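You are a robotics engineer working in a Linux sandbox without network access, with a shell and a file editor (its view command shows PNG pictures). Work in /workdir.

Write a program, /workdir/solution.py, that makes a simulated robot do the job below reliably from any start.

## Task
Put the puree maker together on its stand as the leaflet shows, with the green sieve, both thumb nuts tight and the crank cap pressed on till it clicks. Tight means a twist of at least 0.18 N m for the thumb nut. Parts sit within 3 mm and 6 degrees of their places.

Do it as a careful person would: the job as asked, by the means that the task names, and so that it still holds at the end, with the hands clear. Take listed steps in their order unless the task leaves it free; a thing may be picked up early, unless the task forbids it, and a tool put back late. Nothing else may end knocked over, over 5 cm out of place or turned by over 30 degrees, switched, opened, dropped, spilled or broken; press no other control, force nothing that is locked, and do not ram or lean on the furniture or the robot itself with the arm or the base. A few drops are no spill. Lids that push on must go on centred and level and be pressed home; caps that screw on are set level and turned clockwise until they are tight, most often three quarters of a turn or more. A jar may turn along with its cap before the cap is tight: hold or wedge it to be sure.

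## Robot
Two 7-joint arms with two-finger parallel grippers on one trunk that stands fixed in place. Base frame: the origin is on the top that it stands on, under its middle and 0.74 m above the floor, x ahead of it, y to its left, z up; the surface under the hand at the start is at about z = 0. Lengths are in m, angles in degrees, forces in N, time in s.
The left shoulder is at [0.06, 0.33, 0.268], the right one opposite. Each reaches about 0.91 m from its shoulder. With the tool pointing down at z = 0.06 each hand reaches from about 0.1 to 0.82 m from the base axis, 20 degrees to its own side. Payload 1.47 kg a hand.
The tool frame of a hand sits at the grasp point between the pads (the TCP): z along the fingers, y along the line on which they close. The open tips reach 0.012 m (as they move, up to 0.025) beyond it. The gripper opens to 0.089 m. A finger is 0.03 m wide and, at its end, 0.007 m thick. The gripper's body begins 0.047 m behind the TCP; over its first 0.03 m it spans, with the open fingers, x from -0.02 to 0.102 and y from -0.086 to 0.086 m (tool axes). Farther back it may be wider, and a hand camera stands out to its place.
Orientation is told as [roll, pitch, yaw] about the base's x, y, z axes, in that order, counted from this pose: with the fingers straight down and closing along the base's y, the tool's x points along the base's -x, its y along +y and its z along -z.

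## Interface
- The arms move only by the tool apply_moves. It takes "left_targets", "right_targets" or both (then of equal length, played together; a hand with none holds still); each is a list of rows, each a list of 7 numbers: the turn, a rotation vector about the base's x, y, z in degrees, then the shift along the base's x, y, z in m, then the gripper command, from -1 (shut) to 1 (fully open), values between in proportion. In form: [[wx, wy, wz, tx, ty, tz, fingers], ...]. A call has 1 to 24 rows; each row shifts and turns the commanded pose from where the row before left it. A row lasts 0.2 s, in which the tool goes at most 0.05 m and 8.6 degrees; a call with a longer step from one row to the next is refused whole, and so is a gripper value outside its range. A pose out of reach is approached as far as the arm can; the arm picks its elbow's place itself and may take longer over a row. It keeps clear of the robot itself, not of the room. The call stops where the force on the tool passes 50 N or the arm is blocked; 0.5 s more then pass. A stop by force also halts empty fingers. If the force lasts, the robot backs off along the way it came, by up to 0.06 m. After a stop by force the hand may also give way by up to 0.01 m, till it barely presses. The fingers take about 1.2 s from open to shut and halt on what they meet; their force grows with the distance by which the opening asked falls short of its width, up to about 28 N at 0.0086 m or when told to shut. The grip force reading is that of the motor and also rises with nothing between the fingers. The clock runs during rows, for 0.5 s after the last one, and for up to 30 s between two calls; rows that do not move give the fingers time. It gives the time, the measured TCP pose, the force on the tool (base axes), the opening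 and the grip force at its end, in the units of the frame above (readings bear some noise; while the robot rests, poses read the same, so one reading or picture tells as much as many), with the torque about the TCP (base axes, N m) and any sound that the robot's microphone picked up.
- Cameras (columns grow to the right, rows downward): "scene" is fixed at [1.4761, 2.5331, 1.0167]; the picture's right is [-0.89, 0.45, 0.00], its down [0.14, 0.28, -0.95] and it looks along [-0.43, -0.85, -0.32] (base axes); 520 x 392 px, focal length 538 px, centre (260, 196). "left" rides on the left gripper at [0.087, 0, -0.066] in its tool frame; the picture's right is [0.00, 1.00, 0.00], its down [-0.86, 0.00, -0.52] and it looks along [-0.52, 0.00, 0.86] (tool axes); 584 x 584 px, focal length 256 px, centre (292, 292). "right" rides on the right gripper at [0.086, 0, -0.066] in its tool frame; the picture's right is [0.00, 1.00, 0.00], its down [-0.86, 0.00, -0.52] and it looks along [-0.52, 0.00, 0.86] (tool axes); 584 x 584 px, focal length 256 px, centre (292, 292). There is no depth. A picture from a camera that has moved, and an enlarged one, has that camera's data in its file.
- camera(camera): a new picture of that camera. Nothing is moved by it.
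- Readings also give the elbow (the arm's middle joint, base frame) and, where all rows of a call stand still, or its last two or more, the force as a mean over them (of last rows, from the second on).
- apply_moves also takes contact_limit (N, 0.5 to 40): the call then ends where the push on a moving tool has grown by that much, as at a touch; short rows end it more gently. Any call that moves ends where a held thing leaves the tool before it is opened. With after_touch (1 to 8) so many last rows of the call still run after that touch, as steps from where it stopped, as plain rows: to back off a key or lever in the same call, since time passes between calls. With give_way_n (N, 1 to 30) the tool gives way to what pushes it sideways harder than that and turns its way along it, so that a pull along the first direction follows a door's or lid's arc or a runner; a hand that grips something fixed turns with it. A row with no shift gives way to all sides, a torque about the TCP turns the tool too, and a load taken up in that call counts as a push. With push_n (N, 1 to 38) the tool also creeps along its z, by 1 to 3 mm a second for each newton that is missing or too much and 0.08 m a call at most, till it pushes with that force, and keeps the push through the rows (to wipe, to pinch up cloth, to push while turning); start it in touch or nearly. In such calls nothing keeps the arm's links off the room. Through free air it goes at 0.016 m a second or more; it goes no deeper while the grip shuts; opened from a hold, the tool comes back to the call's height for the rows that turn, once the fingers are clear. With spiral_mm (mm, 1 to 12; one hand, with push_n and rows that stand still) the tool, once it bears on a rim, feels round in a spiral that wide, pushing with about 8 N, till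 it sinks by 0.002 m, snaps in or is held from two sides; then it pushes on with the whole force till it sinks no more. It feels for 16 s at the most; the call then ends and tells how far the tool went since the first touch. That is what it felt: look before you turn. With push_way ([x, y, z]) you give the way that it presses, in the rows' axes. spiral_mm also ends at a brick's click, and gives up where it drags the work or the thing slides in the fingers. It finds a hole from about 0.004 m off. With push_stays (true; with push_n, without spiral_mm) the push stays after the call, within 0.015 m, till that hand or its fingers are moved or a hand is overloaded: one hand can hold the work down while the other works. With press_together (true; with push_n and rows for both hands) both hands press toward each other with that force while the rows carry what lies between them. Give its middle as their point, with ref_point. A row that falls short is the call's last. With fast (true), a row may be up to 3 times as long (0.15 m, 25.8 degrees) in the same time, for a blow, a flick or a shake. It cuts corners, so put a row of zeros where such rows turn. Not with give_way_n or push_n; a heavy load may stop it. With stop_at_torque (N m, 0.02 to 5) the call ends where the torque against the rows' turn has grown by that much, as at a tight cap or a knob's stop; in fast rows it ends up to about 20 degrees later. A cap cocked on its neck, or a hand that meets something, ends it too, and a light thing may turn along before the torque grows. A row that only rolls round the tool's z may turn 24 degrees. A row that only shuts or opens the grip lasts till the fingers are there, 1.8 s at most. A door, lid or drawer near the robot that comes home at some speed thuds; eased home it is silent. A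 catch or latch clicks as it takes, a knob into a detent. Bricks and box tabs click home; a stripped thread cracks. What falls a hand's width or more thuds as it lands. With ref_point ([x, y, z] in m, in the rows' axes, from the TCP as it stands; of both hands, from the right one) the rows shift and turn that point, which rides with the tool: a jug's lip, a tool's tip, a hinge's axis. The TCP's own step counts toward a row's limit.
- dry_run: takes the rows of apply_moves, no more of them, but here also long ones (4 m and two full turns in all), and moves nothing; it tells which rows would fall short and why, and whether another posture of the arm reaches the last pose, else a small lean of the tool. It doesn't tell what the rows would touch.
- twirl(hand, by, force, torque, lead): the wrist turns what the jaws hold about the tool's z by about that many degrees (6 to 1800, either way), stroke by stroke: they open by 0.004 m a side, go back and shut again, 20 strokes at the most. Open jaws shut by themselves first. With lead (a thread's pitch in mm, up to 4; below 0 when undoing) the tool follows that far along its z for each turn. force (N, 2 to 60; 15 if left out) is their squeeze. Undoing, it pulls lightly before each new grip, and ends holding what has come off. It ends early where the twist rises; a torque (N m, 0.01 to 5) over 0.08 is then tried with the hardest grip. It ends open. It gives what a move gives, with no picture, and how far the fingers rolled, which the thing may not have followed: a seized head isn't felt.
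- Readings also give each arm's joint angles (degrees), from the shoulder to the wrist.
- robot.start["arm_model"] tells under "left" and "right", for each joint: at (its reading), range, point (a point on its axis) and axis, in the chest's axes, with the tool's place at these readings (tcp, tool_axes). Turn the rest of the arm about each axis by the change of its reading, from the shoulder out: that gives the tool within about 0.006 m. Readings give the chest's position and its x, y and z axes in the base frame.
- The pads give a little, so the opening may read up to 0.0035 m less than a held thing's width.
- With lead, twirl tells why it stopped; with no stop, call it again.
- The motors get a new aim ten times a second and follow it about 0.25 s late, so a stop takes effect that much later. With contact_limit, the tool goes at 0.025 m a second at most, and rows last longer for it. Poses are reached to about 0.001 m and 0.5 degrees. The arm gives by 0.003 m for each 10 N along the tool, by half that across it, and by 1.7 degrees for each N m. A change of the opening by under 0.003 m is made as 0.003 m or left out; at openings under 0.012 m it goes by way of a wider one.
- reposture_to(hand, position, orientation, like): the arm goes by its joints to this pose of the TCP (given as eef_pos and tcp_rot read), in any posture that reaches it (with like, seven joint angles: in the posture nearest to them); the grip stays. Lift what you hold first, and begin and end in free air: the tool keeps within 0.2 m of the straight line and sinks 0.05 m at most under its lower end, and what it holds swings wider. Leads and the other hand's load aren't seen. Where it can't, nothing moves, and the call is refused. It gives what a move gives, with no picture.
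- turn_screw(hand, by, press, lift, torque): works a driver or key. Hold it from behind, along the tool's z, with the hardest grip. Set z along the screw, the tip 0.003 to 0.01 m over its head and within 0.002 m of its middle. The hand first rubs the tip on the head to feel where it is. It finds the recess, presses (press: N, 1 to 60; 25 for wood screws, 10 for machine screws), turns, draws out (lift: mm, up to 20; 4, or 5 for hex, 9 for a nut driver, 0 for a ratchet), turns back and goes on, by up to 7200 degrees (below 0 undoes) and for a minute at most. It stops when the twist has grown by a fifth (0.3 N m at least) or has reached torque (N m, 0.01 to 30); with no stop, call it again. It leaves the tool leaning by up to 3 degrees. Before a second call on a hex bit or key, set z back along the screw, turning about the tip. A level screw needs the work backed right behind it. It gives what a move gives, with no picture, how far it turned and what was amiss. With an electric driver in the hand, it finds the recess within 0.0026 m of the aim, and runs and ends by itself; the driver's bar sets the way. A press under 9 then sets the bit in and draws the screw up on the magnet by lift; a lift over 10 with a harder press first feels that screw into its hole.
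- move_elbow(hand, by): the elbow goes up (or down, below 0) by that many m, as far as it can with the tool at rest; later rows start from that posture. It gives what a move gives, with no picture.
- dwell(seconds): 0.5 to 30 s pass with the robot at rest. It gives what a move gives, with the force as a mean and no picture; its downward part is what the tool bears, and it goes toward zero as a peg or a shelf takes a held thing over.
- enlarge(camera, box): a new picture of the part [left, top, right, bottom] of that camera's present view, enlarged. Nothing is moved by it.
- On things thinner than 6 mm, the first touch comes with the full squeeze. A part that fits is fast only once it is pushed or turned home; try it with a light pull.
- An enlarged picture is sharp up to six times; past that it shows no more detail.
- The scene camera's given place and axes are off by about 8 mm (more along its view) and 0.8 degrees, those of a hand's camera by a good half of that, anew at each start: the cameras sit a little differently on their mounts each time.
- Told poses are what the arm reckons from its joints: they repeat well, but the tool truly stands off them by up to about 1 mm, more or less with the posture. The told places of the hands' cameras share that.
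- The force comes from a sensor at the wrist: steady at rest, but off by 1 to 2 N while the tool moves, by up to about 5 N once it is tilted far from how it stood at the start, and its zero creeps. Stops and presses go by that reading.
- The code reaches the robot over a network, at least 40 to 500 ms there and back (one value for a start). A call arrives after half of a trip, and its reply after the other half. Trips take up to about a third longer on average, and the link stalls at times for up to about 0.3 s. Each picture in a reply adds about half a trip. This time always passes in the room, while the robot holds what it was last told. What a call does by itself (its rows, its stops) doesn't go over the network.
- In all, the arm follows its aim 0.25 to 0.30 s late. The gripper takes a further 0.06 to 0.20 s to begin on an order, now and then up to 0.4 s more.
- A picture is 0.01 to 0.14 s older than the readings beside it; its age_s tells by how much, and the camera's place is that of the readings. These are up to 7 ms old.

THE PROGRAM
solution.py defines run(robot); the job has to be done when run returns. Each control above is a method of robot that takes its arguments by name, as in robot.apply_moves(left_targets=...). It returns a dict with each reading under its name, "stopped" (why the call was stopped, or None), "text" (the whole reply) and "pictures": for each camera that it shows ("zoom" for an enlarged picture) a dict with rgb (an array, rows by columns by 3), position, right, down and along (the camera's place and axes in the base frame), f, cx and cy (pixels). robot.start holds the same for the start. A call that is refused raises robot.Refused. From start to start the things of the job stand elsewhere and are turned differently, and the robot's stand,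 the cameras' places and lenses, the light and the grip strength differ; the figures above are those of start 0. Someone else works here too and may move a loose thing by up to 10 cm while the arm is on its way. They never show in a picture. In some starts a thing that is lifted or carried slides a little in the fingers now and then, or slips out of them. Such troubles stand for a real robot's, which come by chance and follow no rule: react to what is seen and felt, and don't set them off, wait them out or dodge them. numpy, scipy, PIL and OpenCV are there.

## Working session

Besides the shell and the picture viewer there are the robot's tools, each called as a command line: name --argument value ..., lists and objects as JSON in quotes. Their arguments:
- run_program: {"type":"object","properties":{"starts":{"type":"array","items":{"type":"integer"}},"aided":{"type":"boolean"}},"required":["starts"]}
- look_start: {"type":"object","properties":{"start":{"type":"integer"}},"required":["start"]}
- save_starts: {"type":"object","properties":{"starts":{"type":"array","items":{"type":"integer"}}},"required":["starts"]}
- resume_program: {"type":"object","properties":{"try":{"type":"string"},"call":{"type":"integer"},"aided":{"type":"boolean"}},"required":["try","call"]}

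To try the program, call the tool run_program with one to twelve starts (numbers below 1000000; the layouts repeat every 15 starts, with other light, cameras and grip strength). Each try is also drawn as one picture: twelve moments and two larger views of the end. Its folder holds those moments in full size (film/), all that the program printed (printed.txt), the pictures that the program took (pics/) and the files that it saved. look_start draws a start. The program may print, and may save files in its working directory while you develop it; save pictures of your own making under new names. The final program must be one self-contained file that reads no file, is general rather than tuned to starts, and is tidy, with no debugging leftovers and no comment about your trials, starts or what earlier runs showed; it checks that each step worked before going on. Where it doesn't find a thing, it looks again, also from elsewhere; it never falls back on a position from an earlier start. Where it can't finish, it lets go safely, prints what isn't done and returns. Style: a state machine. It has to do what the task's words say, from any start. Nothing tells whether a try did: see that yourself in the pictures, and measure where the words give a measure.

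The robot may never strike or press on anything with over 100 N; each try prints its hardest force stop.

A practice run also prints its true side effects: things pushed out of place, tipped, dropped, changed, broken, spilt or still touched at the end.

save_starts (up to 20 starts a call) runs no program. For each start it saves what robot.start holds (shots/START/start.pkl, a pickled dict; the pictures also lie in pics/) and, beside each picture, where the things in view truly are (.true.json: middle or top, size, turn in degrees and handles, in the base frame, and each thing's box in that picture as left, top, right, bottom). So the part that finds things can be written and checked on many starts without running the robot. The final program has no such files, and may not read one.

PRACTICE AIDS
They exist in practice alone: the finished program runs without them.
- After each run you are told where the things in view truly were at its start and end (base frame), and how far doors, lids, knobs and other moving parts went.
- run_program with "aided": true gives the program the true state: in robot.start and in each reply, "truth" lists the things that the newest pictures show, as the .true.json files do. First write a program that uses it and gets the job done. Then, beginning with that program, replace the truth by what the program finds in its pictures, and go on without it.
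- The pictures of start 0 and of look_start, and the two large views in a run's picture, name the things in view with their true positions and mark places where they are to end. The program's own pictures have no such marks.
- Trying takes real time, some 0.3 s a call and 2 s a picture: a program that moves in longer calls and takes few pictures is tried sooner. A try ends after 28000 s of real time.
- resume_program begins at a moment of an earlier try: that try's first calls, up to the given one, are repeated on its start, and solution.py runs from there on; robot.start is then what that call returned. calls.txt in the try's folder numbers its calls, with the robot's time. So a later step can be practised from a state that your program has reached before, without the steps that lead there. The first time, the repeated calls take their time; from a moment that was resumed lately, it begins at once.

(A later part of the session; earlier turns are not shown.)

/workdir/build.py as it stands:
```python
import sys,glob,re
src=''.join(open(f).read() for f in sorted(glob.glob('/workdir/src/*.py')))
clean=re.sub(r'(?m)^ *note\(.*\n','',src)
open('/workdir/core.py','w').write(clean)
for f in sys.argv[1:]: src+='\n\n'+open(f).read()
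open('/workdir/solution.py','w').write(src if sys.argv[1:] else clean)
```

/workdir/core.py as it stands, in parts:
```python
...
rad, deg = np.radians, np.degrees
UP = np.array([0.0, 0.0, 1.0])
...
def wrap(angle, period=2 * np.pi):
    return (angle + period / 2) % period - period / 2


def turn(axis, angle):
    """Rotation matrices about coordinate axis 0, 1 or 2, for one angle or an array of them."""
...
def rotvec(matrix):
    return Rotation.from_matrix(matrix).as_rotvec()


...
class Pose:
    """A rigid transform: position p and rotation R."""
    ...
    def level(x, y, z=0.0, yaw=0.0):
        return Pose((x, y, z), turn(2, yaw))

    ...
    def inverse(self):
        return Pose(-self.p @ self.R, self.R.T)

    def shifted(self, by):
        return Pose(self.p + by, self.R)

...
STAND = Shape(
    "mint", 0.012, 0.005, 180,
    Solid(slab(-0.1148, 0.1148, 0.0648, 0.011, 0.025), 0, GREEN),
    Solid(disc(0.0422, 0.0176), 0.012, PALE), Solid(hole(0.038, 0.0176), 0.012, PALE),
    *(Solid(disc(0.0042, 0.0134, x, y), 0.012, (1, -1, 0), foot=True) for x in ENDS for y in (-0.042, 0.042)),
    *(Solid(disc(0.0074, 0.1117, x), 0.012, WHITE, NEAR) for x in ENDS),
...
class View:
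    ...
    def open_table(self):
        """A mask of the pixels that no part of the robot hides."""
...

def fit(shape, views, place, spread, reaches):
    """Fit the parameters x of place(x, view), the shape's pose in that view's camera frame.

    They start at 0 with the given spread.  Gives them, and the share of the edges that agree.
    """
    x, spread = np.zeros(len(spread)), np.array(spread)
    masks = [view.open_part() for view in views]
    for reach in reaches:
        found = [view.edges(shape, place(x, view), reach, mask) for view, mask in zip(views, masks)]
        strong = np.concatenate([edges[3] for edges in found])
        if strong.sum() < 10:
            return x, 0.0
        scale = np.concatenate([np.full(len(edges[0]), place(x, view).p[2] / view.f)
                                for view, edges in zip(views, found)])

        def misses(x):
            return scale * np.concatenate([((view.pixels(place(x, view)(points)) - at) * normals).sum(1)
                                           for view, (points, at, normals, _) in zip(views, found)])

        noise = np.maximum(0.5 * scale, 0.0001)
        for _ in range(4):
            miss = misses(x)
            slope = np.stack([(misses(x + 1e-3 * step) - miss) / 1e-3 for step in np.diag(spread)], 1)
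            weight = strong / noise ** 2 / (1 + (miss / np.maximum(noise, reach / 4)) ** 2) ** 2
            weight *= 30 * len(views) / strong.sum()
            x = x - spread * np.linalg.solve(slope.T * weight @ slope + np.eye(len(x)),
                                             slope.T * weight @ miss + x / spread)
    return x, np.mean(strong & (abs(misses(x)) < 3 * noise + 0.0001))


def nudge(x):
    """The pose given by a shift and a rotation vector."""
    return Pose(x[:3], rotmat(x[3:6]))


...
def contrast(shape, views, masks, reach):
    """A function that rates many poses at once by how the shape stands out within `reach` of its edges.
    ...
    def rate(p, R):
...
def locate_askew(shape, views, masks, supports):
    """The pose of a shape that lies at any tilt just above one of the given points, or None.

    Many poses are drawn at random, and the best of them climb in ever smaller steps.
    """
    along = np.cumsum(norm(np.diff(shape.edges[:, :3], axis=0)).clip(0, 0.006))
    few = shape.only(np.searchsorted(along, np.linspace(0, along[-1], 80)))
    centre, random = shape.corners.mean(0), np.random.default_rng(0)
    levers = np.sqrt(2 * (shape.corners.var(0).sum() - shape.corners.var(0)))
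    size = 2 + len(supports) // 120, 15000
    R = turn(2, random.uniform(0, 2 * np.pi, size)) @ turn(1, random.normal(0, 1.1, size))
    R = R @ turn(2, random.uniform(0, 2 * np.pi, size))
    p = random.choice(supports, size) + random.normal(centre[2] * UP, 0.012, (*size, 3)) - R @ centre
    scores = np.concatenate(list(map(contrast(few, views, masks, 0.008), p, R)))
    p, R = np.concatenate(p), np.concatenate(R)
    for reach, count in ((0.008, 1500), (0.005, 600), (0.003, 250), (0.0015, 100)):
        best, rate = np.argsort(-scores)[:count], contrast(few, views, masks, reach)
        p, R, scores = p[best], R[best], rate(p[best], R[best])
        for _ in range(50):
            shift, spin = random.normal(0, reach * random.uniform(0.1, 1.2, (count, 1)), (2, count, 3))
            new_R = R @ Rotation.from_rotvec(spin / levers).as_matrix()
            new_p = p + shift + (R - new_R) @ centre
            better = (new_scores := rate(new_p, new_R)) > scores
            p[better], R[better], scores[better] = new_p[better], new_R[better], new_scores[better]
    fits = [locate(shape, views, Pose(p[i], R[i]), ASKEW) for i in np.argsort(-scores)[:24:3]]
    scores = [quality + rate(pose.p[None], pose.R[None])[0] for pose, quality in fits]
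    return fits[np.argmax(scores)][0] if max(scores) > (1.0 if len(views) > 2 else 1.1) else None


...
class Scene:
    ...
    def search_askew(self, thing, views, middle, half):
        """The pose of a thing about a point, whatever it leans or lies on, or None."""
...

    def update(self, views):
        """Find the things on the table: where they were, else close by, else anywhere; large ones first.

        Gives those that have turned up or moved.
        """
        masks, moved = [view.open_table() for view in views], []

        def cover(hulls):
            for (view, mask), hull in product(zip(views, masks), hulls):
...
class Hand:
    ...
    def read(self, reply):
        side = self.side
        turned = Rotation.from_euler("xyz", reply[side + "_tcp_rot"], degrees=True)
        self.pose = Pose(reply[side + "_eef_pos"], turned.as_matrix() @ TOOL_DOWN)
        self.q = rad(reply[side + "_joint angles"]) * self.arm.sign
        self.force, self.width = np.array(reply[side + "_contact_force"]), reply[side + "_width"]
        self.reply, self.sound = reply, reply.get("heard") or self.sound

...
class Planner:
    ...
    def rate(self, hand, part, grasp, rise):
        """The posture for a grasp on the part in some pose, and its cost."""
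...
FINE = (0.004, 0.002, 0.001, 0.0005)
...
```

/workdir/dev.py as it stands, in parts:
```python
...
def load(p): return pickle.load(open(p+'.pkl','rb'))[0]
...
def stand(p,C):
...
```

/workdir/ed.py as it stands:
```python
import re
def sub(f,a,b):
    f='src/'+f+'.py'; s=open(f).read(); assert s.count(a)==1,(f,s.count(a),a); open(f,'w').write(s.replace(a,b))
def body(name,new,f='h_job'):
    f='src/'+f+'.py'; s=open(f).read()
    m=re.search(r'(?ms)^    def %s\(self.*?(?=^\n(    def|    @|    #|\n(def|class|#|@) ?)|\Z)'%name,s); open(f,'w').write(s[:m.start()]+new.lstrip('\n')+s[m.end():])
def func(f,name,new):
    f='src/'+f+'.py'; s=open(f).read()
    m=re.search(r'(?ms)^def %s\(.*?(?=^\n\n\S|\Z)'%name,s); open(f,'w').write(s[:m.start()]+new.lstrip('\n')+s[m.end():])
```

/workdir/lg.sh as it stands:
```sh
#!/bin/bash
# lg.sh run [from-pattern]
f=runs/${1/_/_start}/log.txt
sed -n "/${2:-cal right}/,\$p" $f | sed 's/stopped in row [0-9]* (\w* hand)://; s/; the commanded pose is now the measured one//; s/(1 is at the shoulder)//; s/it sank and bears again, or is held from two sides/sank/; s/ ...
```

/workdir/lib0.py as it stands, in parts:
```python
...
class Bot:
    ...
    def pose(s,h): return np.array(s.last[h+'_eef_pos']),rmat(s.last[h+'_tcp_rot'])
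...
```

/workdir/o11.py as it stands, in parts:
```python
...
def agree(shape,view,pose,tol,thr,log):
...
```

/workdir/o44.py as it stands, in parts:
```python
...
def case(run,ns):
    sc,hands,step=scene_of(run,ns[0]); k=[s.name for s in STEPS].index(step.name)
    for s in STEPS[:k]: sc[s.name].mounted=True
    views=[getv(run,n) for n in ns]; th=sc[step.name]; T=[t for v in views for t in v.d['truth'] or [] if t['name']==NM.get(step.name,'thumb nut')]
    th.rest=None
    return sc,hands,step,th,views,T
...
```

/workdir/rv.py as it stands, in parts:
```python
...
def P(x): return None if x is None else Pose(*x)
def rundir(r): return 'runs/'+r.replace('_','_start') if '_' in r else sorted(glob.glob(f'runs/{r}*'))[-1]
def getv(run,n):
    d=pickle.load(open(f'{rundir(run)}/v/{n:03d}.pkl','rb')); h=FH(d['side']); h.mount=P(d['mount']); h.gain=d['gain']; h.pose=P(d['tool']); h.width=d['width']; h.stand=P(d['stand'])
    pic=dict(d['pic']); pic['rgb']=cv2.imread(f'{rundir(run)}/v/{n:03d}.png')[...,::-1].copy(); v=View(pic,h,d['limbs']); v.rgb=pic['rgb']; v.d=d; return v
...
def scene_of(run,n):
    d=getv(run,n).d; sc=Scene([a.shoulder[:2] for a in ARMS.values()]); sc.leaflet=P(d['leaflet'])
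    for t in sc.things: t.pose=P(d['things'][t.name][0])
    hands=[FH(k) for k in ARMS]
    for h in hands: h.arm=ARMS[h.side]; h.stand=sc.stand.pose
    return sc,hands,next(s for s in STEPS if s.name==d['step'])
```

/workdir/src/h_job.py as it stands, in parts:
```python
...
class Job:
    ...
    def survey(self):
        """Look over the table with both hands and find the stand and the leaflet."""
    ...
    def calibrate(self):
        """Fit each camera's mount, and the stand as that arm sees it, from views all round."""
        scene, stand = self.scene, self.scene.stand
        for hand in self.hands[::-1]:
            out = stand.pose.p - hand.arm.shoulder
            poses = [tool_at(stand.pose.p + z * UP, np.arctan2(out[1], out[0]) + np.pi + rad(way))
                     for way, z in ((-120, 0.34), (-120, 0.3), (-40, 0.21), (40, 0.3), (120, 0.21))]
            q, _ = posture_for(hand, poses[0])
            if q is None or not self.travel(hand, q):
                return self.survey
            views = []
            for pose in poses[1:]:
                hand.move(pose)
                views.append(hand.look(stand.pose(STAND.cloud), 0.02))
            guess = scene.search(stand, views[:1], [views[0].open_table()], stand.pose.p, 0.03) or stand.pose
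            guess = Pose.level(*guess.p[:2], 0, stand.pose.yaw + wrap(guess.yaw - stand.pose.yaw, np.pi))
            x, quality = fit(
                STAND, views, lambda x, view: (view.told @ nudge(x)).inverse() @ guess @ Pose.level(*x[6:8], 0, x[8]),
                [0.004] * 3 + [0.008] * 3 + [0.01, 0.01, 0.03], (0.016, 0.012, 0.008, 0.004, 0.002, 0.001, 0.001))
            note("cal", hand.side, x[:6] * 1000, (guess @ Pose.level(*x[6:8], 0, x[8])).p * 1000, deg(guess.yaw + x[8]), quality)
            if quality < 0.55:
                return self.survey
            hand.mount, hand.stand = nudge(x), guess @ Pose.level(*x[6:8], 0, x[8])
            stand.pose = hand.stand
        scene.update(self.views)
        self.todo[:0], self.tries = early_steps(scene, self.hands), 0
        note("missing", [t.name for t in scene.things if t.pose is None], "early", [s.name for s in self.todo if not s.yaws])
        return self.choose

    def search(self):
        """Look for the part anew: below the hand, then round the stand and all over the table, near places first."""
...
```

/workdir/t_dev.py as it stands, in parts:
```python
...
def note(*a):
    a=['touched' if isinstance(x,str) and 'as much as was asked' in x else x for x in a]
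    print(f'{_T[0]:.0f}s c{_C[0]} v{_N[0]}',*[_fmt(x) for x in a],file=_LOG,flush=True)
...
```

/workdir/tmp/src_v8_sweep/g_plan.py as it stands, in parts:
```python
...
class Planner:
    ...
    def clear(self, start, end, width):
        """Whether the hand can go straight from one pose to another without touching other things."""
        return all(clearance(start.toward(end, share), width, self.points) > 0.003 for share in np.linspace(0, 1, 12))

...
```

View /workdir/tmp/a.png

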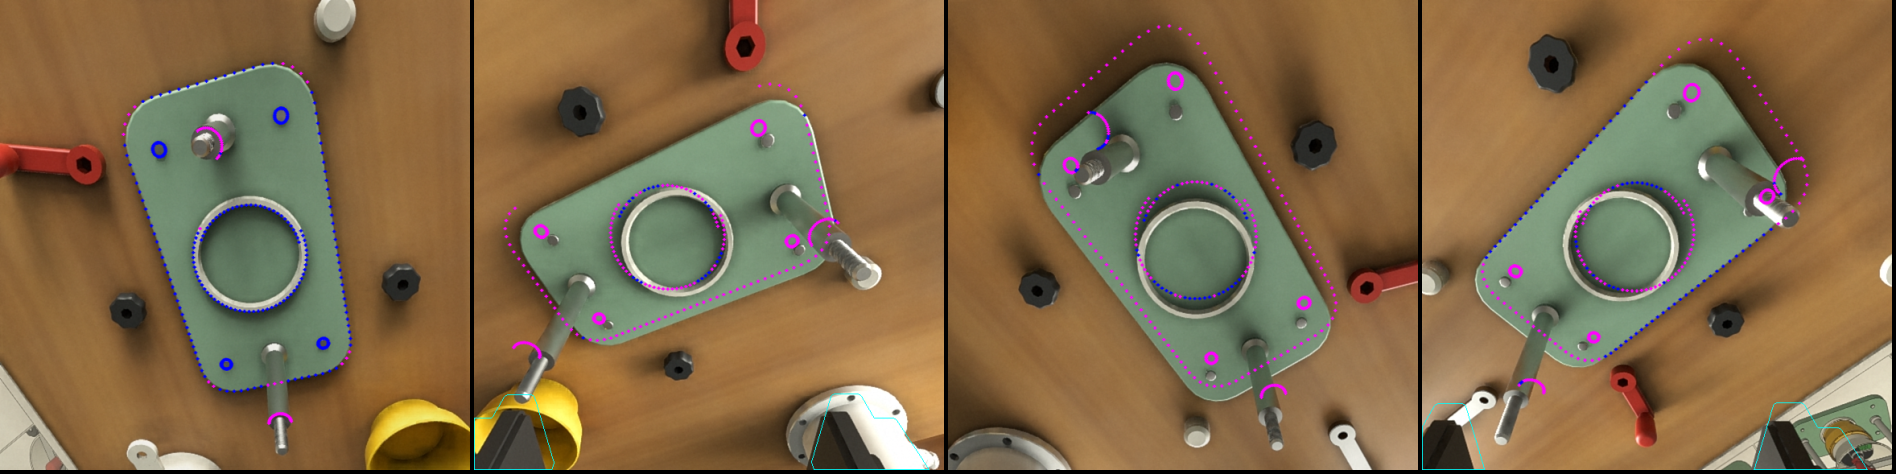

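```bash
cd /workdir && python3 - <<'E'
from ed import *
sub('e_scene','''    def update(self, views):''','''    def calibrate(self, hand, views):
        """Fit a camera's mount, and the stand's pose as that arm sees it, to views from all round; False if bad."""
        stand, hand.mount = self.stand, Pose()
        seen = [self.search(stand, [view], [view.open_table()], stand.pose.p, 0.06) or stand.pose for view in views]
        middle = np.mean([pose.p for pose in seen], 0)
        spin = np.median([wrap(pose.yaw - stand.pose.yaw, np.pi) for pose in seen])
        guess = Pose.level(*middle[:2], 0, stand.pose.yaw + spin)
        mount = Pose(np.mean([(middle - pose.p) @ view.told.R for pose, view in zip(seen, views)], 0))

        def place(x, view):
            return (view.told @ mount @ nudge(x)).inverse() @ guess @ Pose.level(*x[6:8], 0, x[8])

        x, quality = fit(STAND, views, place, [0.01] * 3 + [0.02] * 3 + [0.01, 0.01, 0.03],
                         (0.016, 0.012, 0.008, 0.004, 0.002, 0.001, 0.001))
        note("cal", hand.side, (mount @ nudge(x)).p * 1000, x[3:6] * 1000, (guess @ Pose.level(*x[6:8], 0, x[8])).p * 1000, deg(guess.yaw + x[8]), quality)
        if quality > 0.55:
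            hand.mount = mount @ nudge(x)
            hand.stand = stand.pose = guess @ Pose.level(*x[6:8], 0, x[8])
        return quality > 0.55

    def update(self, views):''')
s=open('src/h_job.py').read()
a=s.index('            guess = scene.search(stand, views[:1]'); b=s.index('        scene.update(self.views)\n        self.todo[:0]')
s=s[:a]+'''            if not scene.calibrate(hand, views):
                return self.survey
'''+s[b:]
s=s.replace('"""Fit each camera\'s mount, and the stand as that arm sees it, from views all round."""','"""Calibrate each camera on the stand, and then find the parts in the views of the survey."""')
open('src/h_job.py','w').write(s)
E
python3 build.py; export OMP_NUM_THREADS=1; cat > o62.py <<'E'
from rv import *
import re
from multiprocessing import Pool
def one(a):
    run,ns,big=a
    sc,hands,step=scene_of(run,ns[0]); views=[getv(run,n) for n in ns]; h=views[0].hand; rng=np.random.default_rng(ns[0]+int(run[4:]))
    err=nudge(np.r_[rng.normal(0,.003,3),rng.normal(0,.008,3)]*big)
    for v in views: v.hand=h; v.told=v.told@err
    sc.stand.pose=sc.stand.pose.shifted(rng.normal(0,.006*big,3)*(1,1,0))
    ok=sc.calibrate(h,views); m=err@h.mount
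    try: d=pickle.load(open(f'{rundir(run)}/v/015.pkl','rb')); old=P(d['mount']),P(d['stand']) if d['side']==h.side else 1/0
    except Exception: old=None
    return run,h.side,ok,np.r_[m.p,rotvec(m.R)]*1e3,sc.stand.pose.p*1e3,old and np.r_[m.p-old[0].p,rotvec(m.R@old[0].R.T),(sc.stand.pose.p-old[1].p)[:2]]*1e3
big=float(sys.argv[1]); C=[(f.split('/')[1].replace('_start','_'),ns,big) for f in sorted(glob.glob(sys.argv[2])) for ns in((7,8,9,10),(11,12,13,14))]
R=Pool(2).map(one,C); np.set_printoptions(precision=1)
for r in R:
    if not r[2] or r[0]=='034_179' or r[5] is not None and abs(r[5][:3]).max()>.5: print(*r)
print(len(R),sum(r[2] for r in R),'sd',np.std([r[3] for r in R if r[2]],0)); np.set_printoptions(precision=2); print('vs old',np.std([r[5] for r in R if r[2] and r[5] is not None and r[0]!='034_179'],0))
E
time python3 o62.py 0 'runs/03[34]*'; python3 o62.py 1.5 'runs/03[34]*'; python3 o62.py 2.5 'runs/03[34]*'
```

```text
multiprocessing.pool.RemoteTraceback: 
"""
Traceback (most recent call last):
  File "/workdir/o62.py", line 13, in one
    return run,h.side,ok,np.r_[m.p,rotvec(m.R)]*1e3,sc.stand.pose.p*1e3,old and np.r_[m.p-old[0].p,rotvec(m.R@old[0].R.T),(sc.stand.pose.p-old[1].p)[:2]]*1e3
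                                                                                                                                           ^^^^^^^^
AttributeError: 'NoneType' object has no attribute 'p'
"""

The above exception was the direct cause of the following exception:

Traceback (most recent call last):
  File "/workdir/o62.py", line 15, in <module>
    R=Pool(2).map(one,C); np.set_printoptions(precision=1)
AttributeError: 'NoneType' object has no attribute 'p'

real	0m24.112s
user	0m43.156s
sys	0m0.968s
multiprocessing.pool.RemoteTraceback: 
"""
Traceback (most recent call last):
  File "/workdir/o62.py", line 13, in one
    return run,h.side,ok,np.r_[m.p,rotvec(m.R)]*1e3,sc.stand.pose.p*1e3,old and np.r_[m.p-old[0].p,rotvec(m.R@old[0].R.T),(sc.stand.pose.p-old[1].p)[:2]]*1e3
                                                                                                                                           ^^^^^^^^
AttributeError: 'NoneType' object has no attribute 'p'
"""

The above exception was the direct cause of the following exception:

Traceback (most recent call last):
  File "/workdir/o62.py", line 15, in <module>
    R=Pool(2).map(one,C); np.set_printoptions(precision=1)
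AttributeError: 'NoneType' object has no attribute 'p'
multiprocessing.pool.RemoteTraceback: 
"""
Traceback (most recent call last):
  File "/workdir/o62.py", line 13, in one
    return run,h.side,ok,np.r_[m.p,rotvec(m.R)]*1e3,sc.stand.pose.p*1e3,old and np.r_[m.p-old[0].p,rotvec(m.R@old[0].R.T),(sc.stand.pose.p-old[1].p)[:2]]*1e3
                                                                                                                                           ^^^^^^^^
AttributeError: 'NoneType' object has no attribute 'p'
"""

The above exception was the direct cause of the following exception:

Traceback (most recent call last):
  File "/workdir/o62.py", line 15, in <module>
    R=Pool(2).map(one,C); np.set_printoptions(precision=1)
AttributeError: 'NoneType' object has no attribute 'p'
```

```bash
cd /workdir && export OMP_NUM_THREADS=1; sed -i "s/if d\['side'\]==h.side else/if d['side']==h.side and d['stand'] else/" o62.py; python3 o62.py 0 'runs/03[34]*' 2>&1 | tail; python3 o62.py 1.5 'runs/03[34]*' 2>&1 | tail -12; python3 o62.py 2.5 'runs/03[34]*' 2>&1 | tail -22
```

```text
033_175 left True [-0.9 -0.7 -2.2 -6.7 -9.7  0.7] [308.3 194.4   0. ] [ 0.5 -0.2 -0.1 -0.5 -2.4  3.   0.   0. ]
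034_179 right True [-4.6  2.4 -2.7  5.6  0.9 -1. ] [306.1 194.3   0. ] None
034_179 left True [ 2.3 -6.4 -5.9 13.7 -1.7  3.5] [308.5 194.6   0. ] None
034_182 left True [-2.5  0.  -6.4  1.   8.8 -3.4] [307.6 194.4   0. ] [-0.7 -0.  -0.  -0.1  4.  -6.5  0.  -0. ]
034_183 left True [ -1.   -5.8   2.9  -3.4  11.2 -12. ] [230.3 204.2   0. ] [ -1.3  -0.2  -0.   -0.7   7.7 -13.    0.   -0. ]
48 48 sd [2.8 2.4 4.8 5.6 4.6 4.3]
vs old [0.39 0.07 0.02 0.22 2.2  3.59 0.01 0.01]
033_174 right True [  0.3  -2.3   0.7  -4.4  -0.5 -10. ] [305.9 194.6   0. ] [-0.6 -0.1 -0.  -0.3  3.4 -5.7 -0.  -0. ]
033_175 left True [ -2.3  -0.6  -2.1  -6.7  -1.2 -13.4] [308.3 194.3   0. ] [ -0.9  -0.1  -0.   -0.4   6.  -11.2   0.   -0. ]
033_176 right True [  1.7   0.2  -0.3   2.3   8.2 -15.6] [306.8 194.    0. ] [ -1.2   0.1   0.    0.4   7.8 -14.1   0.    0. ]
034_179 right True [ -6.3   2.7  -2.6   6.3  10.6 -16.7] [306.  194.3   0. ] None
034_179 left True [ 2.2 -6.5 -5.9 13.6 -1.2  2.2] [308.5 194.6   0. ] None
034_181 left True [ 0.8  1.5 -6.   3.8  6.1 -8. ] [ 301.  -186.9    0. ] [-0.9  0.  -0.   0.   5.3 -9.  -0.  -0. ]
034_183 left True [ 1.8 -5.6  3.  -2.8 -5.5 16.3] [230.2 204.3   0. ] [ 1.5 -0.   0.  -0.  -8.9 15.4 -0.   0. ]
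034_185 left True [-0.   2.8  1.2 -5.7 -9.   7.1] [308.3 194.7   0. ] [ 0.9 -0.   0.  -0.1 -5.6  9.  -0.  -0. ]
034_187 left True [ 4.8 -0.7 -2.8  7.3 -5.1  6.2] [ 299.7 -187.9    0. ] [ 0.9  0.   0.  -0.1 -4.9  7.5 -0.   0. ]
034_188 left True [-5.9 -0.3 -1.3 -4.6  5.8 -5.7] [180.1 104.8   0. ] [-0.9 -0.   0.  -0.2  5.  -7.9  0.  -0. ]
48 48 sd [ 2.8  2.4  4.8  5.6  7.  10. ]
vs old [0.88 0.05 0.02 0.17 5.29 9.04 0.01 0.02]
033_166 left True [-0.4 -1.5  3.4 -5.3 11.   0.8] [ 300.8 -186.9    0. ] [-0.5 -0.1 -0.  -0.3  2.6 -3.5 -0.   0. ]
033_167 left True [ -0.3   4.2   3.   -3.9   7.6 -24.3] [307.  194.2   0. ] [ -1.8  -0.    0.   -0.   11.8 -20.3   0.   -0. ]
033_168 left True [-3.4  1.9 -3.1  3.4 -7.9 13.1] [230.  204.9   0. ] [ 1.3  0.  -0.   0.3 -7.7 12.6  0.  -0. ]
033_169 left True [4.1 0.5 4.2 0.7 1.4 5.8] [ 300.3 -187.5    0. ] [ 0.5  0.1  0.   0.1 -3.2  5.3  0.  -0. ]
033_171 left True [ -0.2  -2.4  -3.4  -2.4 -13.2  23. ] [ 300.3 -188.2    0. ] [  2.2  -0.1  -0.   -0.2 -12.7  20.8  -0.    0. ]
033_172 left True [ -1.6  -2.6   0.    1.1  20.4 -35.1] [ 299.2 -188.3    0. ] [ -3.4   0.1   0.    0.1  20.2 -34.5  -0.   -0.1]
033_173 left True [ -0.1  -4.1  -4.4   4.7 -11.7  26.9] [180.4 105.1   0. ] [  2.4  -0.1  -0.1  -0.4 -13.9  24.    0.   -0. ]
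033_174 right True [  3.2  -2.4   0.6  -4.9 -17.6  18. ] [305.8 194.6   0. ] [  2.3  -0.2  -0.   -0.8 -13.6  22.4  -0.    0. ]
033_175 left True [ -2.9  -0.5  -2.1  -6.5   2.2 -19. ] [308.3 194.3   0. ] [ -1.5   0.   -0.   -0.1   9.4 -16.7   0.   -0. ]
033_176 right True [  1.2   0.3  -0.3   2.6  11.9 -22.3] [306.8 194.    0. ] [ -1.7   0.2   0.    0.7  11.6 -20.8   0.    0. ]
034_179 right True [ -6.9   2.8  -2.5   6.7  14.1 -22.4] [305.9 194.3   0. ] None
034_179 left True [ 2.7 -6.5 -5.9 13.5 -3.6  6.1] [308.5 194.6   0. ] None
034_180 right True [  3.6   4.6 -11.5  -0.6  -6.9   9.5] [305.2 195.2   0. ] [ 1.2  0.  -0.  -0.1 -6.9 11.1  0.  -0. ]
034_181 left True [ 0.5  1.5 -6.1  3.8  7.3 -9.7] [ 300.9 -186.9    0. ] [ -1.1  -0.   -0.   -0.    6.5 -10.6  -0.   -0. ]
034_183 left True [ 2.1 -5.6  3.  -2.7 -6.9 18.9] [230.2 204.3   0. ] [  1.7   0.    0.    0.1 -10.3  18.   -0.    0. ]
034_185 left True [-0.4  2.8  1.2 -5.7 -6.7  3.1] [308.3 194.7   0. ] [ 0.6 -0.   0.  -0.1 -3.3  5.  -0.  -0. ]
034_186 left True [ 1.6  0.7  3.5  3.6  7.2 -8.4] [ 300.2 -187.8    0. ] [-0.8 -0.   0.   0.   4.9 -8.2  0.  -0. ]
034_187 left True [ 4.7 -0.7 -2.8  7.1 -4.7  5.6] [ 299.7 -187.9    0. ] [ 0.8 -0.  -0.  -0.2 -4.6  7.  -0.   0. ]
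034_188 left True [ -7.2  -0.2  -1.2  -4.5  12.9 -17.3] [180.1 104.8   0. ] [ -2.1   0.1   0.   -0.2  12.1 -19.6   0.   -0. ]
034_189 right True [ 0.9 -0.5 -9.7 -4.5  0.3  9.2] [307. 196.   0.] [ 0.9 -0.1 -0.  -0.3 -4.9  8.2  0.   0. ]
48 48 sd [ 3.   2.4  4.8  5.7 10.1 15. ]
vs old [ 1.49  0.08  0.03  0.28  8.92 15.12  0.02  0.03]
```

```bash
cd /workdir && python3 - <<'E'
from ed import *
sub('d_view','def fit(shape, views, place, spread, reaches):','def fit(shape, views, place, spread, reaches, start=0):')
sub('d_view','''    They start at 0 with the given spread.  Gives them, and the share of the edges that agree.
    """
    x, spread = np.zeros(len(spread)), np.array(spread)''','''    They are expected round 0 with the given spread.  Gives them, and the share of the edges that agree.
    """
    x, spread = np.zeros(len(spread)) + start, np.array(spread)''')
body('calibrate','''
    def calibrate(self, hand, views):
        """Fit a camera's mount, and the stand's pose as that arm sees it, to views from all round; False if bad."""
        stand, hand.mount = self.stand, Pose()
        seen = [self.search(stand, [view], [view.open_table()], stand.pose.p, 0.06) or stand.pose for view in views]
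        middle = np.mean([pose.p for pose in seen], 0)
        spin = np.median([wrap(pose.yaw - stand.pose.yaw, np.pi) for pose in seen])
        shift = np.mean([(middle - pose.p) @ view.told.R for pose, view in zip(seen, views)], 0)

        def standing(x):
            return Pose.level(*middle[:2] + x[6:8], 0, stand.pose.yaw + spin + x[8])

        x, quality = fit(STAND, views, lambda x, view: (view.told @ nudge(x)).inverse() @ standing(x),
                         [0.004] * 3 + [0.008] * 3 + [0.01, 0.01, 0.03], (0.016, 0.012, 0.008, *FINE[:3], 0.001),
                         np.r_[shift, np.zeros(6)])
        note("cal", hand.side, x[:6] * 1000, standing(x).p * 1000, deg(standing(x).yaw), quality)
        if quality > 0.55:
            hand.mount, hand.stand, stand.pose = nudge(x), standing(x), standing(x)
        return quality > 0.55
'''.replace('(0.016, 0.012, 0.008, *FINE[:3], 0.001),\n                         np.r_','\n                         (0.016, 0.012, 0.008, 0.004, 0.002, 0.001, 0.001), np.r_').replace('0.03], \n','0.03],\n'),'e_scene')
E
python3 build.py; grep -n "def calibrate" -A22 src/e_scene.py; export OMP_NUM_THREADS=1; python3 o62.py 0 'runs/03[34]*' 2>&1 | tail; python3 o62.py 2.5 'runs/03[34]*' 2>&1 | tail -2
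```

```text
186:    def calibrate(self, hand, views):
187-        """Fit a camera's mount, and the stand's pose as that arm sees it, to views from all round; False if bad."""
188-        stand, hand.mount = self.stand, Pose()
189-        seen = [self.search(stand, [view], [view.open_table()], stand.pose.p, 0.06) or stand.pose for view in views]
190-        middle = np.mean([pose.p for pose in seen], 0)
191-        spin = np.median([wrap(pose.yaw - stand.pose.yaw, np.pi) for pose in seen])
192-        shift = np.mean([(middle - pose.p) @ view.told.R for pose, view in zip(seen, views)], 0)
193-
194-        def standing(x):
195-            return Pose.level(*middle[:2] + x[6:8], 0, stand.pose.yaw + spin + x[8])
196-
197-        x, quality = fit(STAND, views, lambda x, view: (view.told @ nudge(x)).inverse() @ standing(x),
198-                         [0.004] * 3 + [0.008] * 3 + [0.01, 0.01, 0.03],
199-                         (0.016, 0.012, 0.008, 0.004, 0.002, 0.001, 0.001), np.r_[shift, np.zeros(6)])
200-        note("cal", hand.side, x[:6] * 1000, standing(x).p * 1000, deg(standing(x).yaw), quality)
201-        if quality > 0.55:
202-            hand.mount, hand.stand, stand.pose = nudge(x), standing(x), standing(x)
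203-        return quality > 0.55
204-
205-    def update(self, views):
206-        """Find the things on the table: where they were, else close by, else anywhere; large ones first.
207-
208-        Gives those that have turned up or moved.
034_179 right True [-4.2  2.1 -2.7  4.7 -0.8  0.9] [306.1 194.3   0. ] None
034_179 left True [ 1.9 -6.5 -5.9 13.5  0.3  0.5] [308.5 194.6   0. ] None
48 48 sd [2.7 2.4 4.8 5.4 3.8 2.4]
vs old [0.06 0.   0.   0.01 0.36 0.6  0.   0.  ]
48 48 sd [ 2.7  2.4  4.8  5.7  9.4 14.4]
vs old [ 1.31  0.38  0.11  1.14  7.95 13.94  0.02  0.02]
```

```bash
cd /workdir && ls runs/034_start181 runs/034_start181/v | tail -12; cat runs/034_start181/printed.txt; tail -12 runs/034_start181/calls.txt; tail -5 runs/034_start181/log.txt | cut -c1-200; python3 rv.py 034_181 -46 -47 -48 -49 2>&1 | tail -1
```

```text
045.pkl
045.png
046.pkl
046.png
047.pkl
047.png
048.pkl
048.png
049.pkl
049.png
050.pkl
050.png
The bowl slipped out of the fingers.
The hopper slipped out of the fingers.
193 402.2 s apply_moves
194 402.5 s dry_run
195 404.2 s apply_moves
196 404.5 s camera
197 407.5 s reposture_to
198 407.9 s camera
199 411.9 s reposture_to
200 412.3 s camera
201 416.0 s reposture_to
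202 416.4 s camera
203 420.0 s reposture_to
204 420.4 s camera
394s c189 v45   held 0.0048 0.75 [0.90 0.65 -0.96] [-0.69 0.03 -1.3] 4
401s c192 v45 DROPPED hopper 0.74 at [-0.03 0.01 0.17]
401s c192 v45   carried False 0.17 [31 -6 -33 -11 8 17 7]
401s c192 v45   LOST [0.34 -0.13 0.23] 0.0249
404s c196 v46   TRUTH (([-0.02 0.01 0.0900], 4))
```

```bash
cd /workdir && export OMP_NUM_THREADS=1; cat > o63.py <<'E'
from o44 import *
import resource
sc,hands,step,th,views,T=case('034_181',(47,48,49,50)); th.pose=None
print(resource.getrusage(0).ru_maxrss/1e3,'MB'); t=time.process_time()
p=sc.search_askew(th,views,sc.stand.pose.p,.15); print(p and (p.p,deg(p.tilt)),time.process_time()-t,'s',resource.getrusage(0).ru_maxrss/1e3,'MB',T[0]['centre'])
E
python3 o63.py; free -m; ulimit -a | head -20; ls -la runs/034_start181; grep -l "did not end" -r runs/*/printed.txt | head; for f in runs/03[234]*/log.txt; do awk -v f=$f '{t=$1+0; if(t-p>m){m=t-p;l=$0}; p=t} END{print f,m,substr(l,1,60)}' $f; done | sort -k2 -n | tail -5
```

```text
127.336 MB
(array([ 0.2963, -0.1627,  0.0655]), np.float64(4.4016677489651395)) 31.912247753000003 s 492.82 MB [0.296, -0.164, 0.09]
               total        used        free      shared  buff/cache   available
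Mem:            3984         387        3204          13         665        3597
Swap:              0           0           0
real-time non-blocking time  (microseconds, -R) unlimited
core file size              (blocks, -c) 0
data seg size               (kbytes, -d) unlimited
scheduling priority                 (-e) 0
file size                   (blocks, -f) unlimited
pending signals                     (-i) 15873
max locked memory           (kbytes, -l) 8192
max memory size             (kbytes, -m) unlimited
open files                          (-n) 20000
pipe size                (512 bytes, -p) 8
POSIX message queues         (bytes, -q) 819200
real-time priority                  (-r) 0
stack size                  (kbytes, -s) 8192
cpu time                   (seconds, -t) unlimited
max user processes                  (-u) 15873
virtual memory              (kbytes, -v) unlimited
file locks                          (-x) unlimited
total 1588
drwxr-xr-x   5 agent agent    4096 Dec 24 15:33 .
drwxr-xr-x 186 agent agent    4096 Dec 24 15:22 ..
-rw-r--r--   1 agent agent    4479 Jan  1  1970 calls.txt
drwxr-xr-x   2 agent agent    4096 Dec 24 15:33 film
-rw-r--r--   1 agent agent 1483770 Jan  1  1970 film.png
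-rw-r--r--   1 agent agent    3396 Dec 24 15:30 log.txt
drwxr-xr-x   2 agent agent    4096 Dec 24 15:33 pics
-rw-r--r--   1 agent agent      76 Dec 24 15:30 printed.txt
-rw-r--r--   1 agent agent  101117 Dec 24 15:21 solution.py
drwxr-xr-x   2 agent agent    4096 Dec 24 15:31 v
runs/034_start186/log.txt 66 962s c420 v99    * twirl  {'fingers rolled': 1130.0, 'stroke
runs/034_start189/log.txt 66 846s c390 v98    * twirl  {'fingers rolled': 1210.0, 'stroke
runs/033_start170/log.txt 67 693s c313 v79    * twirl  {'fingers rolled': 1210.0, 'stroke
runs/033_start172/log.txt 67 725s c341 v79    * twirl  {'fingers rolled': 1210.0, 'stroke
runs/033_start176/log.txt 67 600s c294 v65    * twirl  {'fingers rolled': 1160.0, 'stroke
```

View /workdir/runs/034_start181/film.png

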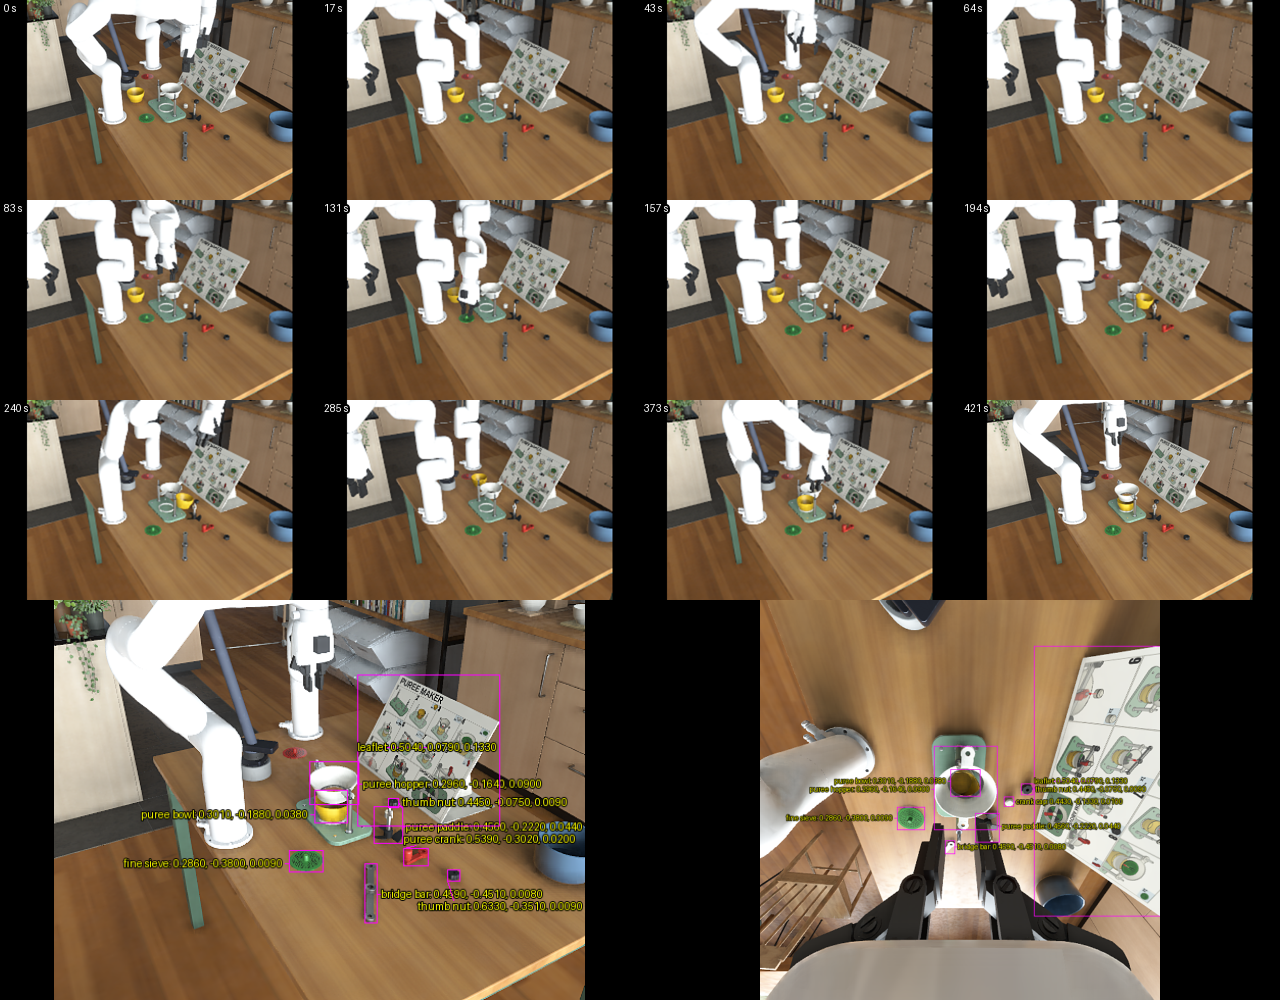

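```bash
cd /workdir && python3 - <<'E'
from ed import *
sub('d_view','''    size = 2 + len(supports) // 120, 15000
    R = turn(2, random.uniform(0, 2 * np.pi, size)) @ turn(1, random.normal(0, 1.1, size))
    R = R @ turn(2, random.uniform(0, 2 * np.pi, size))
    p = random.choice(supports, size) + random.normal(centre[2] * UP, 0.012, (*size, 3)) - R @ centre
    scores = np.concatenate(list(map(contrast(few, views, masks, 0.008), p, R)))
    p, R = np.concatenate(p), np.concatenate(R)
''','''    rate = contrast(few, views, masks, 0.008)

    def draw(count):
        yaws, rolls = random.uniform(0, 2 * np.pi, (2, count))
        R = turn(2, yaws) @ turn(1, random.normal(0, 1.1, count)) @ turn(2, rolls)
        p = random.choice(supports, count) + random.normal(centre[2] * UP, 0.012, (count, 3)) - R @ centre
        return p, R, rate(p, R)

    p, R, scores = map(np.concatenate, zip(*(draw(1000) for _ in range(30 + len(supports) // 8))))
''')
sub('h_job','''        scene.update(self.views)
''','''        scene.update(self.views)
        self.views.clear()
''')
E
python3 build.py; export OMP_NUM_THREADS=1; python3 o63.py; cat b2.sh; ./lg.sh 034_178 "DROPPED hopper" 190 | head -50
```

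```text
127.248 MB
(array([ 0.2963, -0.1627,  0.0655]), np.float64(4.415572473154697)) 34.893485899 s 264.452 MB [0.296, -0.164, 0.09]
#!/bin/bash
export OMP_NUM_THREADS=1; python3 o55.py 0 $1 > tmp/a.txt 2>&1 & python3 o55.py 1 $1 > tmp/b.txt 2>&1; wait; echo "== $1"; paste -d'\n' tmp/a.txt tmp/b.txt | grep .
386s c190 v37 DROPPED hopper 0.78 at [-0.01 0.01 0.17]
386s c190 v37   carried False 0.03 [-1 -7 5 -11 2 18 -2]
386s c190 v37   LOST [0.31 0.13 0.23] 0.0240
390s c194 v38   TRUTH (([-0.02 0.17 0.0310], 174))
390s c194 v38   search 0 [0.40 0.12 0.0500]
394s c196 v39   TRUTH (([-0.02 0.17 0.0310], 174))
403s c200 v41   askew 1.6 0.56 [0.40 0.12 0.02] 174.2
403s c200 v41   EXAMINE 3 askew 174.2 53.5 [0.40 0.13 0.06] -1.8
403s c201 v42   search 0 [0.40 0.12 0.0500]
430s c203 v43   TRUTH (([-0.02 0.17 0.0310], 174))
451s c211 v45   askew 1.3 0.48 [0.40 0.12 0.02] 173.9
451s c211 v45   EXAMINE 3 askew 173.9 -129.0 [0.40 0.13 0.06] 172.7
451s c212 v46   search 0 [0.40 0.12 0.0500]
493s c217 v47   TRUTH (([-0.02 0.17 0.0310], 174))
512s c225 v49   askew 1.3 0.46 [0.40 0.12 0.02] 174.5
512s c225 v49   EXAMINE 3 askew 174.5 49.8 [0.40 0.13 0.06] -9.7
512s c226 v50   search 0 [0.40 0.12 0.0500]
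548s c231 v51   TRUTH (([-0.02 0.17 0.0310], 174))
567s c239 v53   askew 1.4 0.47 [0.40 0.12 0.02] 173.9
567s c239 v53   EXAMINE 3 askew 173.9 55.7 [0.40 0.13 0.06] 2.1
567s c240 v54   search 0 [0.40 0.12 0.0500]
598s c245 v55   TRUTH (([-0.02 0.17 0.0310], 174))
618s c253 v57   askew 1.5 0.51 [0.40 0.12 0.02] 173.9
618s c253 v57   EXAMINE 3 askew 173.9 -130.9 [0.40 0.13 0.06] 169.3
618s c254 v58   search 0 [0.39 0.12 0.0500]
650s c259 v59   TRUTH (([-0.02 0.17 0.0310], 174))
670s c267 v61   askew 1.4 0.46 [0.40 0.12 0.02] 174.0
670s c267 v61   EXAMINE 3 askew 174.0 -130.0 [0.40 0.13 0.06] 171.0
670s c268 v62   search 0 [0.39 0.12 0.0500]
703s c273 v63   TRUTH (([-0.02 0.17 0.0310], 174))
722s c281 v65   askew 1.5 0.49 [0.40 0.12 0.02] 174.0
722s c281 v65   EXAMINE 3 askew 174.0 48.6 [0.40 0.13 0.06] -11.7
722s c282 v66   search 0 [0.40 0.12 0.0500]
757s c287 v67   TRUTH (([-0.02 0.17 0.0310], 174))
776s c295 v69   askew 1.5 0.48 [0.40 0.12 0.02] 174.1
776s c295 v69   EXAMINE 3 askew 174.1 48.6 [0.40 0.13 0.06] -11.7
776s c296 v70   search 0 [0.39 0.12 0.0500]
812s c301 v71   TRUTH (([-0.02 0.17 0.0310], 174))
832s c309 v73   askew 1.4 0.47 [0.40 0.12 0.02] 174.1
832s c309 v73   EXAMINE 3 askew 174.1 -130.1 [0.40 0.13 0.06] 171.0
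832s c310 v74   search 0 [0.40 0.12 0.0500]
863s c315 v75   TRUTH (([-0.02 0.17 0.0310], 174))
883s c323 v77   askew 1.4 0.49 [0.40 0.12 0.02] 173.8
883s c323 v77   EXAMINE 3 askew 173.8 -127.5 [0.40 0.13 0.06] 175.6
883s c324 v78   search 0 [0.39 0.12 0.0500]
917s c329 v79   TRUTH (([-0.02 0.17 0.0310], 174))
937s c337 v81   askew 1.3 0.43 [0.40 0.12 0.02] 173.7
937s c337 v81   EXAMINE 3 askew 173.7 54.1 [0.40 0.13 0.06] -1.3
937s c338 v82   search 0 [0.39 0.12 0.0500]
968s c343 v83   TRUTH (([-0.02 0.17 0.0310], 174))
```

```bash
cd /workdir && ./lg.sh 034_188 "DROPPED hopper" 190 | grep -v reposture | head -40
```

```text
216s c118 v32 DROPPED hopper 0.59 at [-0.04 0.04 0.17]
216s c118 v32   carried False 0.0500 [6 -9 1 -11 8 19 -2]
216s c118 v32   LOST [0.28 0.15 0.23] 0.0248
219s c122 v33   TRUTH (([-0.03 0.18 0.0250], 180))
219s c122 v33   search 0 [0.36 0.13 0.0500]
225s c124 v34   TRUTH (([-0.03 0.18 0.0250], 180))
242s c132 v36   askew 1.7 0.65 [0.36 0.13 0.01] 179.7
242s c132 v36   EXAMINE 3  180 0 [0.36 0.13 0.0500] 0.00
242s c132 v36   ROOM second thumb nut 0.09
270s c138 v37 SECOND THUMB NUT left cost 5.1 aside 0 [-45 15 3 136 -2 29 25] [-53 21 2 127 -1 32 40] ()
275s c142 v38   hover [-0.44 -0.84] -5.3 0.82
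281s c145 v39   down [0.07 -0.19] 0.94 0.78
285s c148 v40   held 0.0289 1.00 [0.02 0.27 0.28] [-0.04 0.20 -0.65] 4
290s c150 v40   carried True 0.0300 [19 -3 -19 -1 9 5 -6]
290s c151 v41   held 0.0289 1.00 [-0.07 0.02 0.05] [-0.04 -0.08 -0.11] 4
294s c153 v41   touch [-0.25 0.62 -0.15] [0.30 0.30 0.40]
303s c160 v43   TRUTH (([-0.03 0.18 0.0250], 180))
323s c168 v45   askew 1.7 0.63 [0.36 0.13 0.01] 179.6
323s c168 v45   EXAMINE 3  180 0 [0.36 0.13 0.0500] 0.00
323s c169 v46   search 0 [0.36 0.13 0.0500]
353s c174 v47   TRUTH (([-0.03 0.18 0.0250], 180))
374s c182 v49   askew 1.7 0.62 [0.36 0.13 0.01] 179.4
374s c182 v49   EXAMINE 3  180 0 [0.36 0.13 0.0500] 0.00
374s c183 v50   search 0 [0.36 0.13 0.0500]
410s c188 v51   TRUTH (([-0.03 0.18 0.0250], 180))
429s c196 v53   askew 1.6 0.59 [0.36 0.13 0.01] 179.1
429s c196 v53   EXAMINE 3  180 0 [0.36 0.13 0.0500] 0.00
429s c197 v54   search 0 [0.36 0.14 0.0500]
462s c202 v55   TRUTH (([-0.03 0.18 0.0250], 180))
480s c210 v57   askew 1.7 0.63 [0.36 0.13 0.01] 180.0
480s c210 v57   EXAMINE 3  180 0 [0.36 0.13 0.0500] 0.00
480s c211 v58   search 0 [0.36 0.14 0.0500]
513s c216 v59   TRUTH (([-0.03 0.18 0.0250], 180))
534s c224 v61   askew 1.7 0.60 [0.36 0.13 0.01] 179.9
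534s c224 v61   EXAMINE 3  180 0 [0.36 0.13 0.0500] 0.00
534s c225 v62   search 0 [0.36 0.13 0.0500]
564s c230 v63   TRUTH (([-0.03 0.18 0.0250], 180))
585s c238 v65   askew 1.6 0.60 [0.36 0.13 0.01] 179.7
585s c238 v65   EXAMINE 3  180 0 [0.36 0.13 0.0500] 0.00
585s c239 v66   search 0 [0.36 0.13 0.0500]
```

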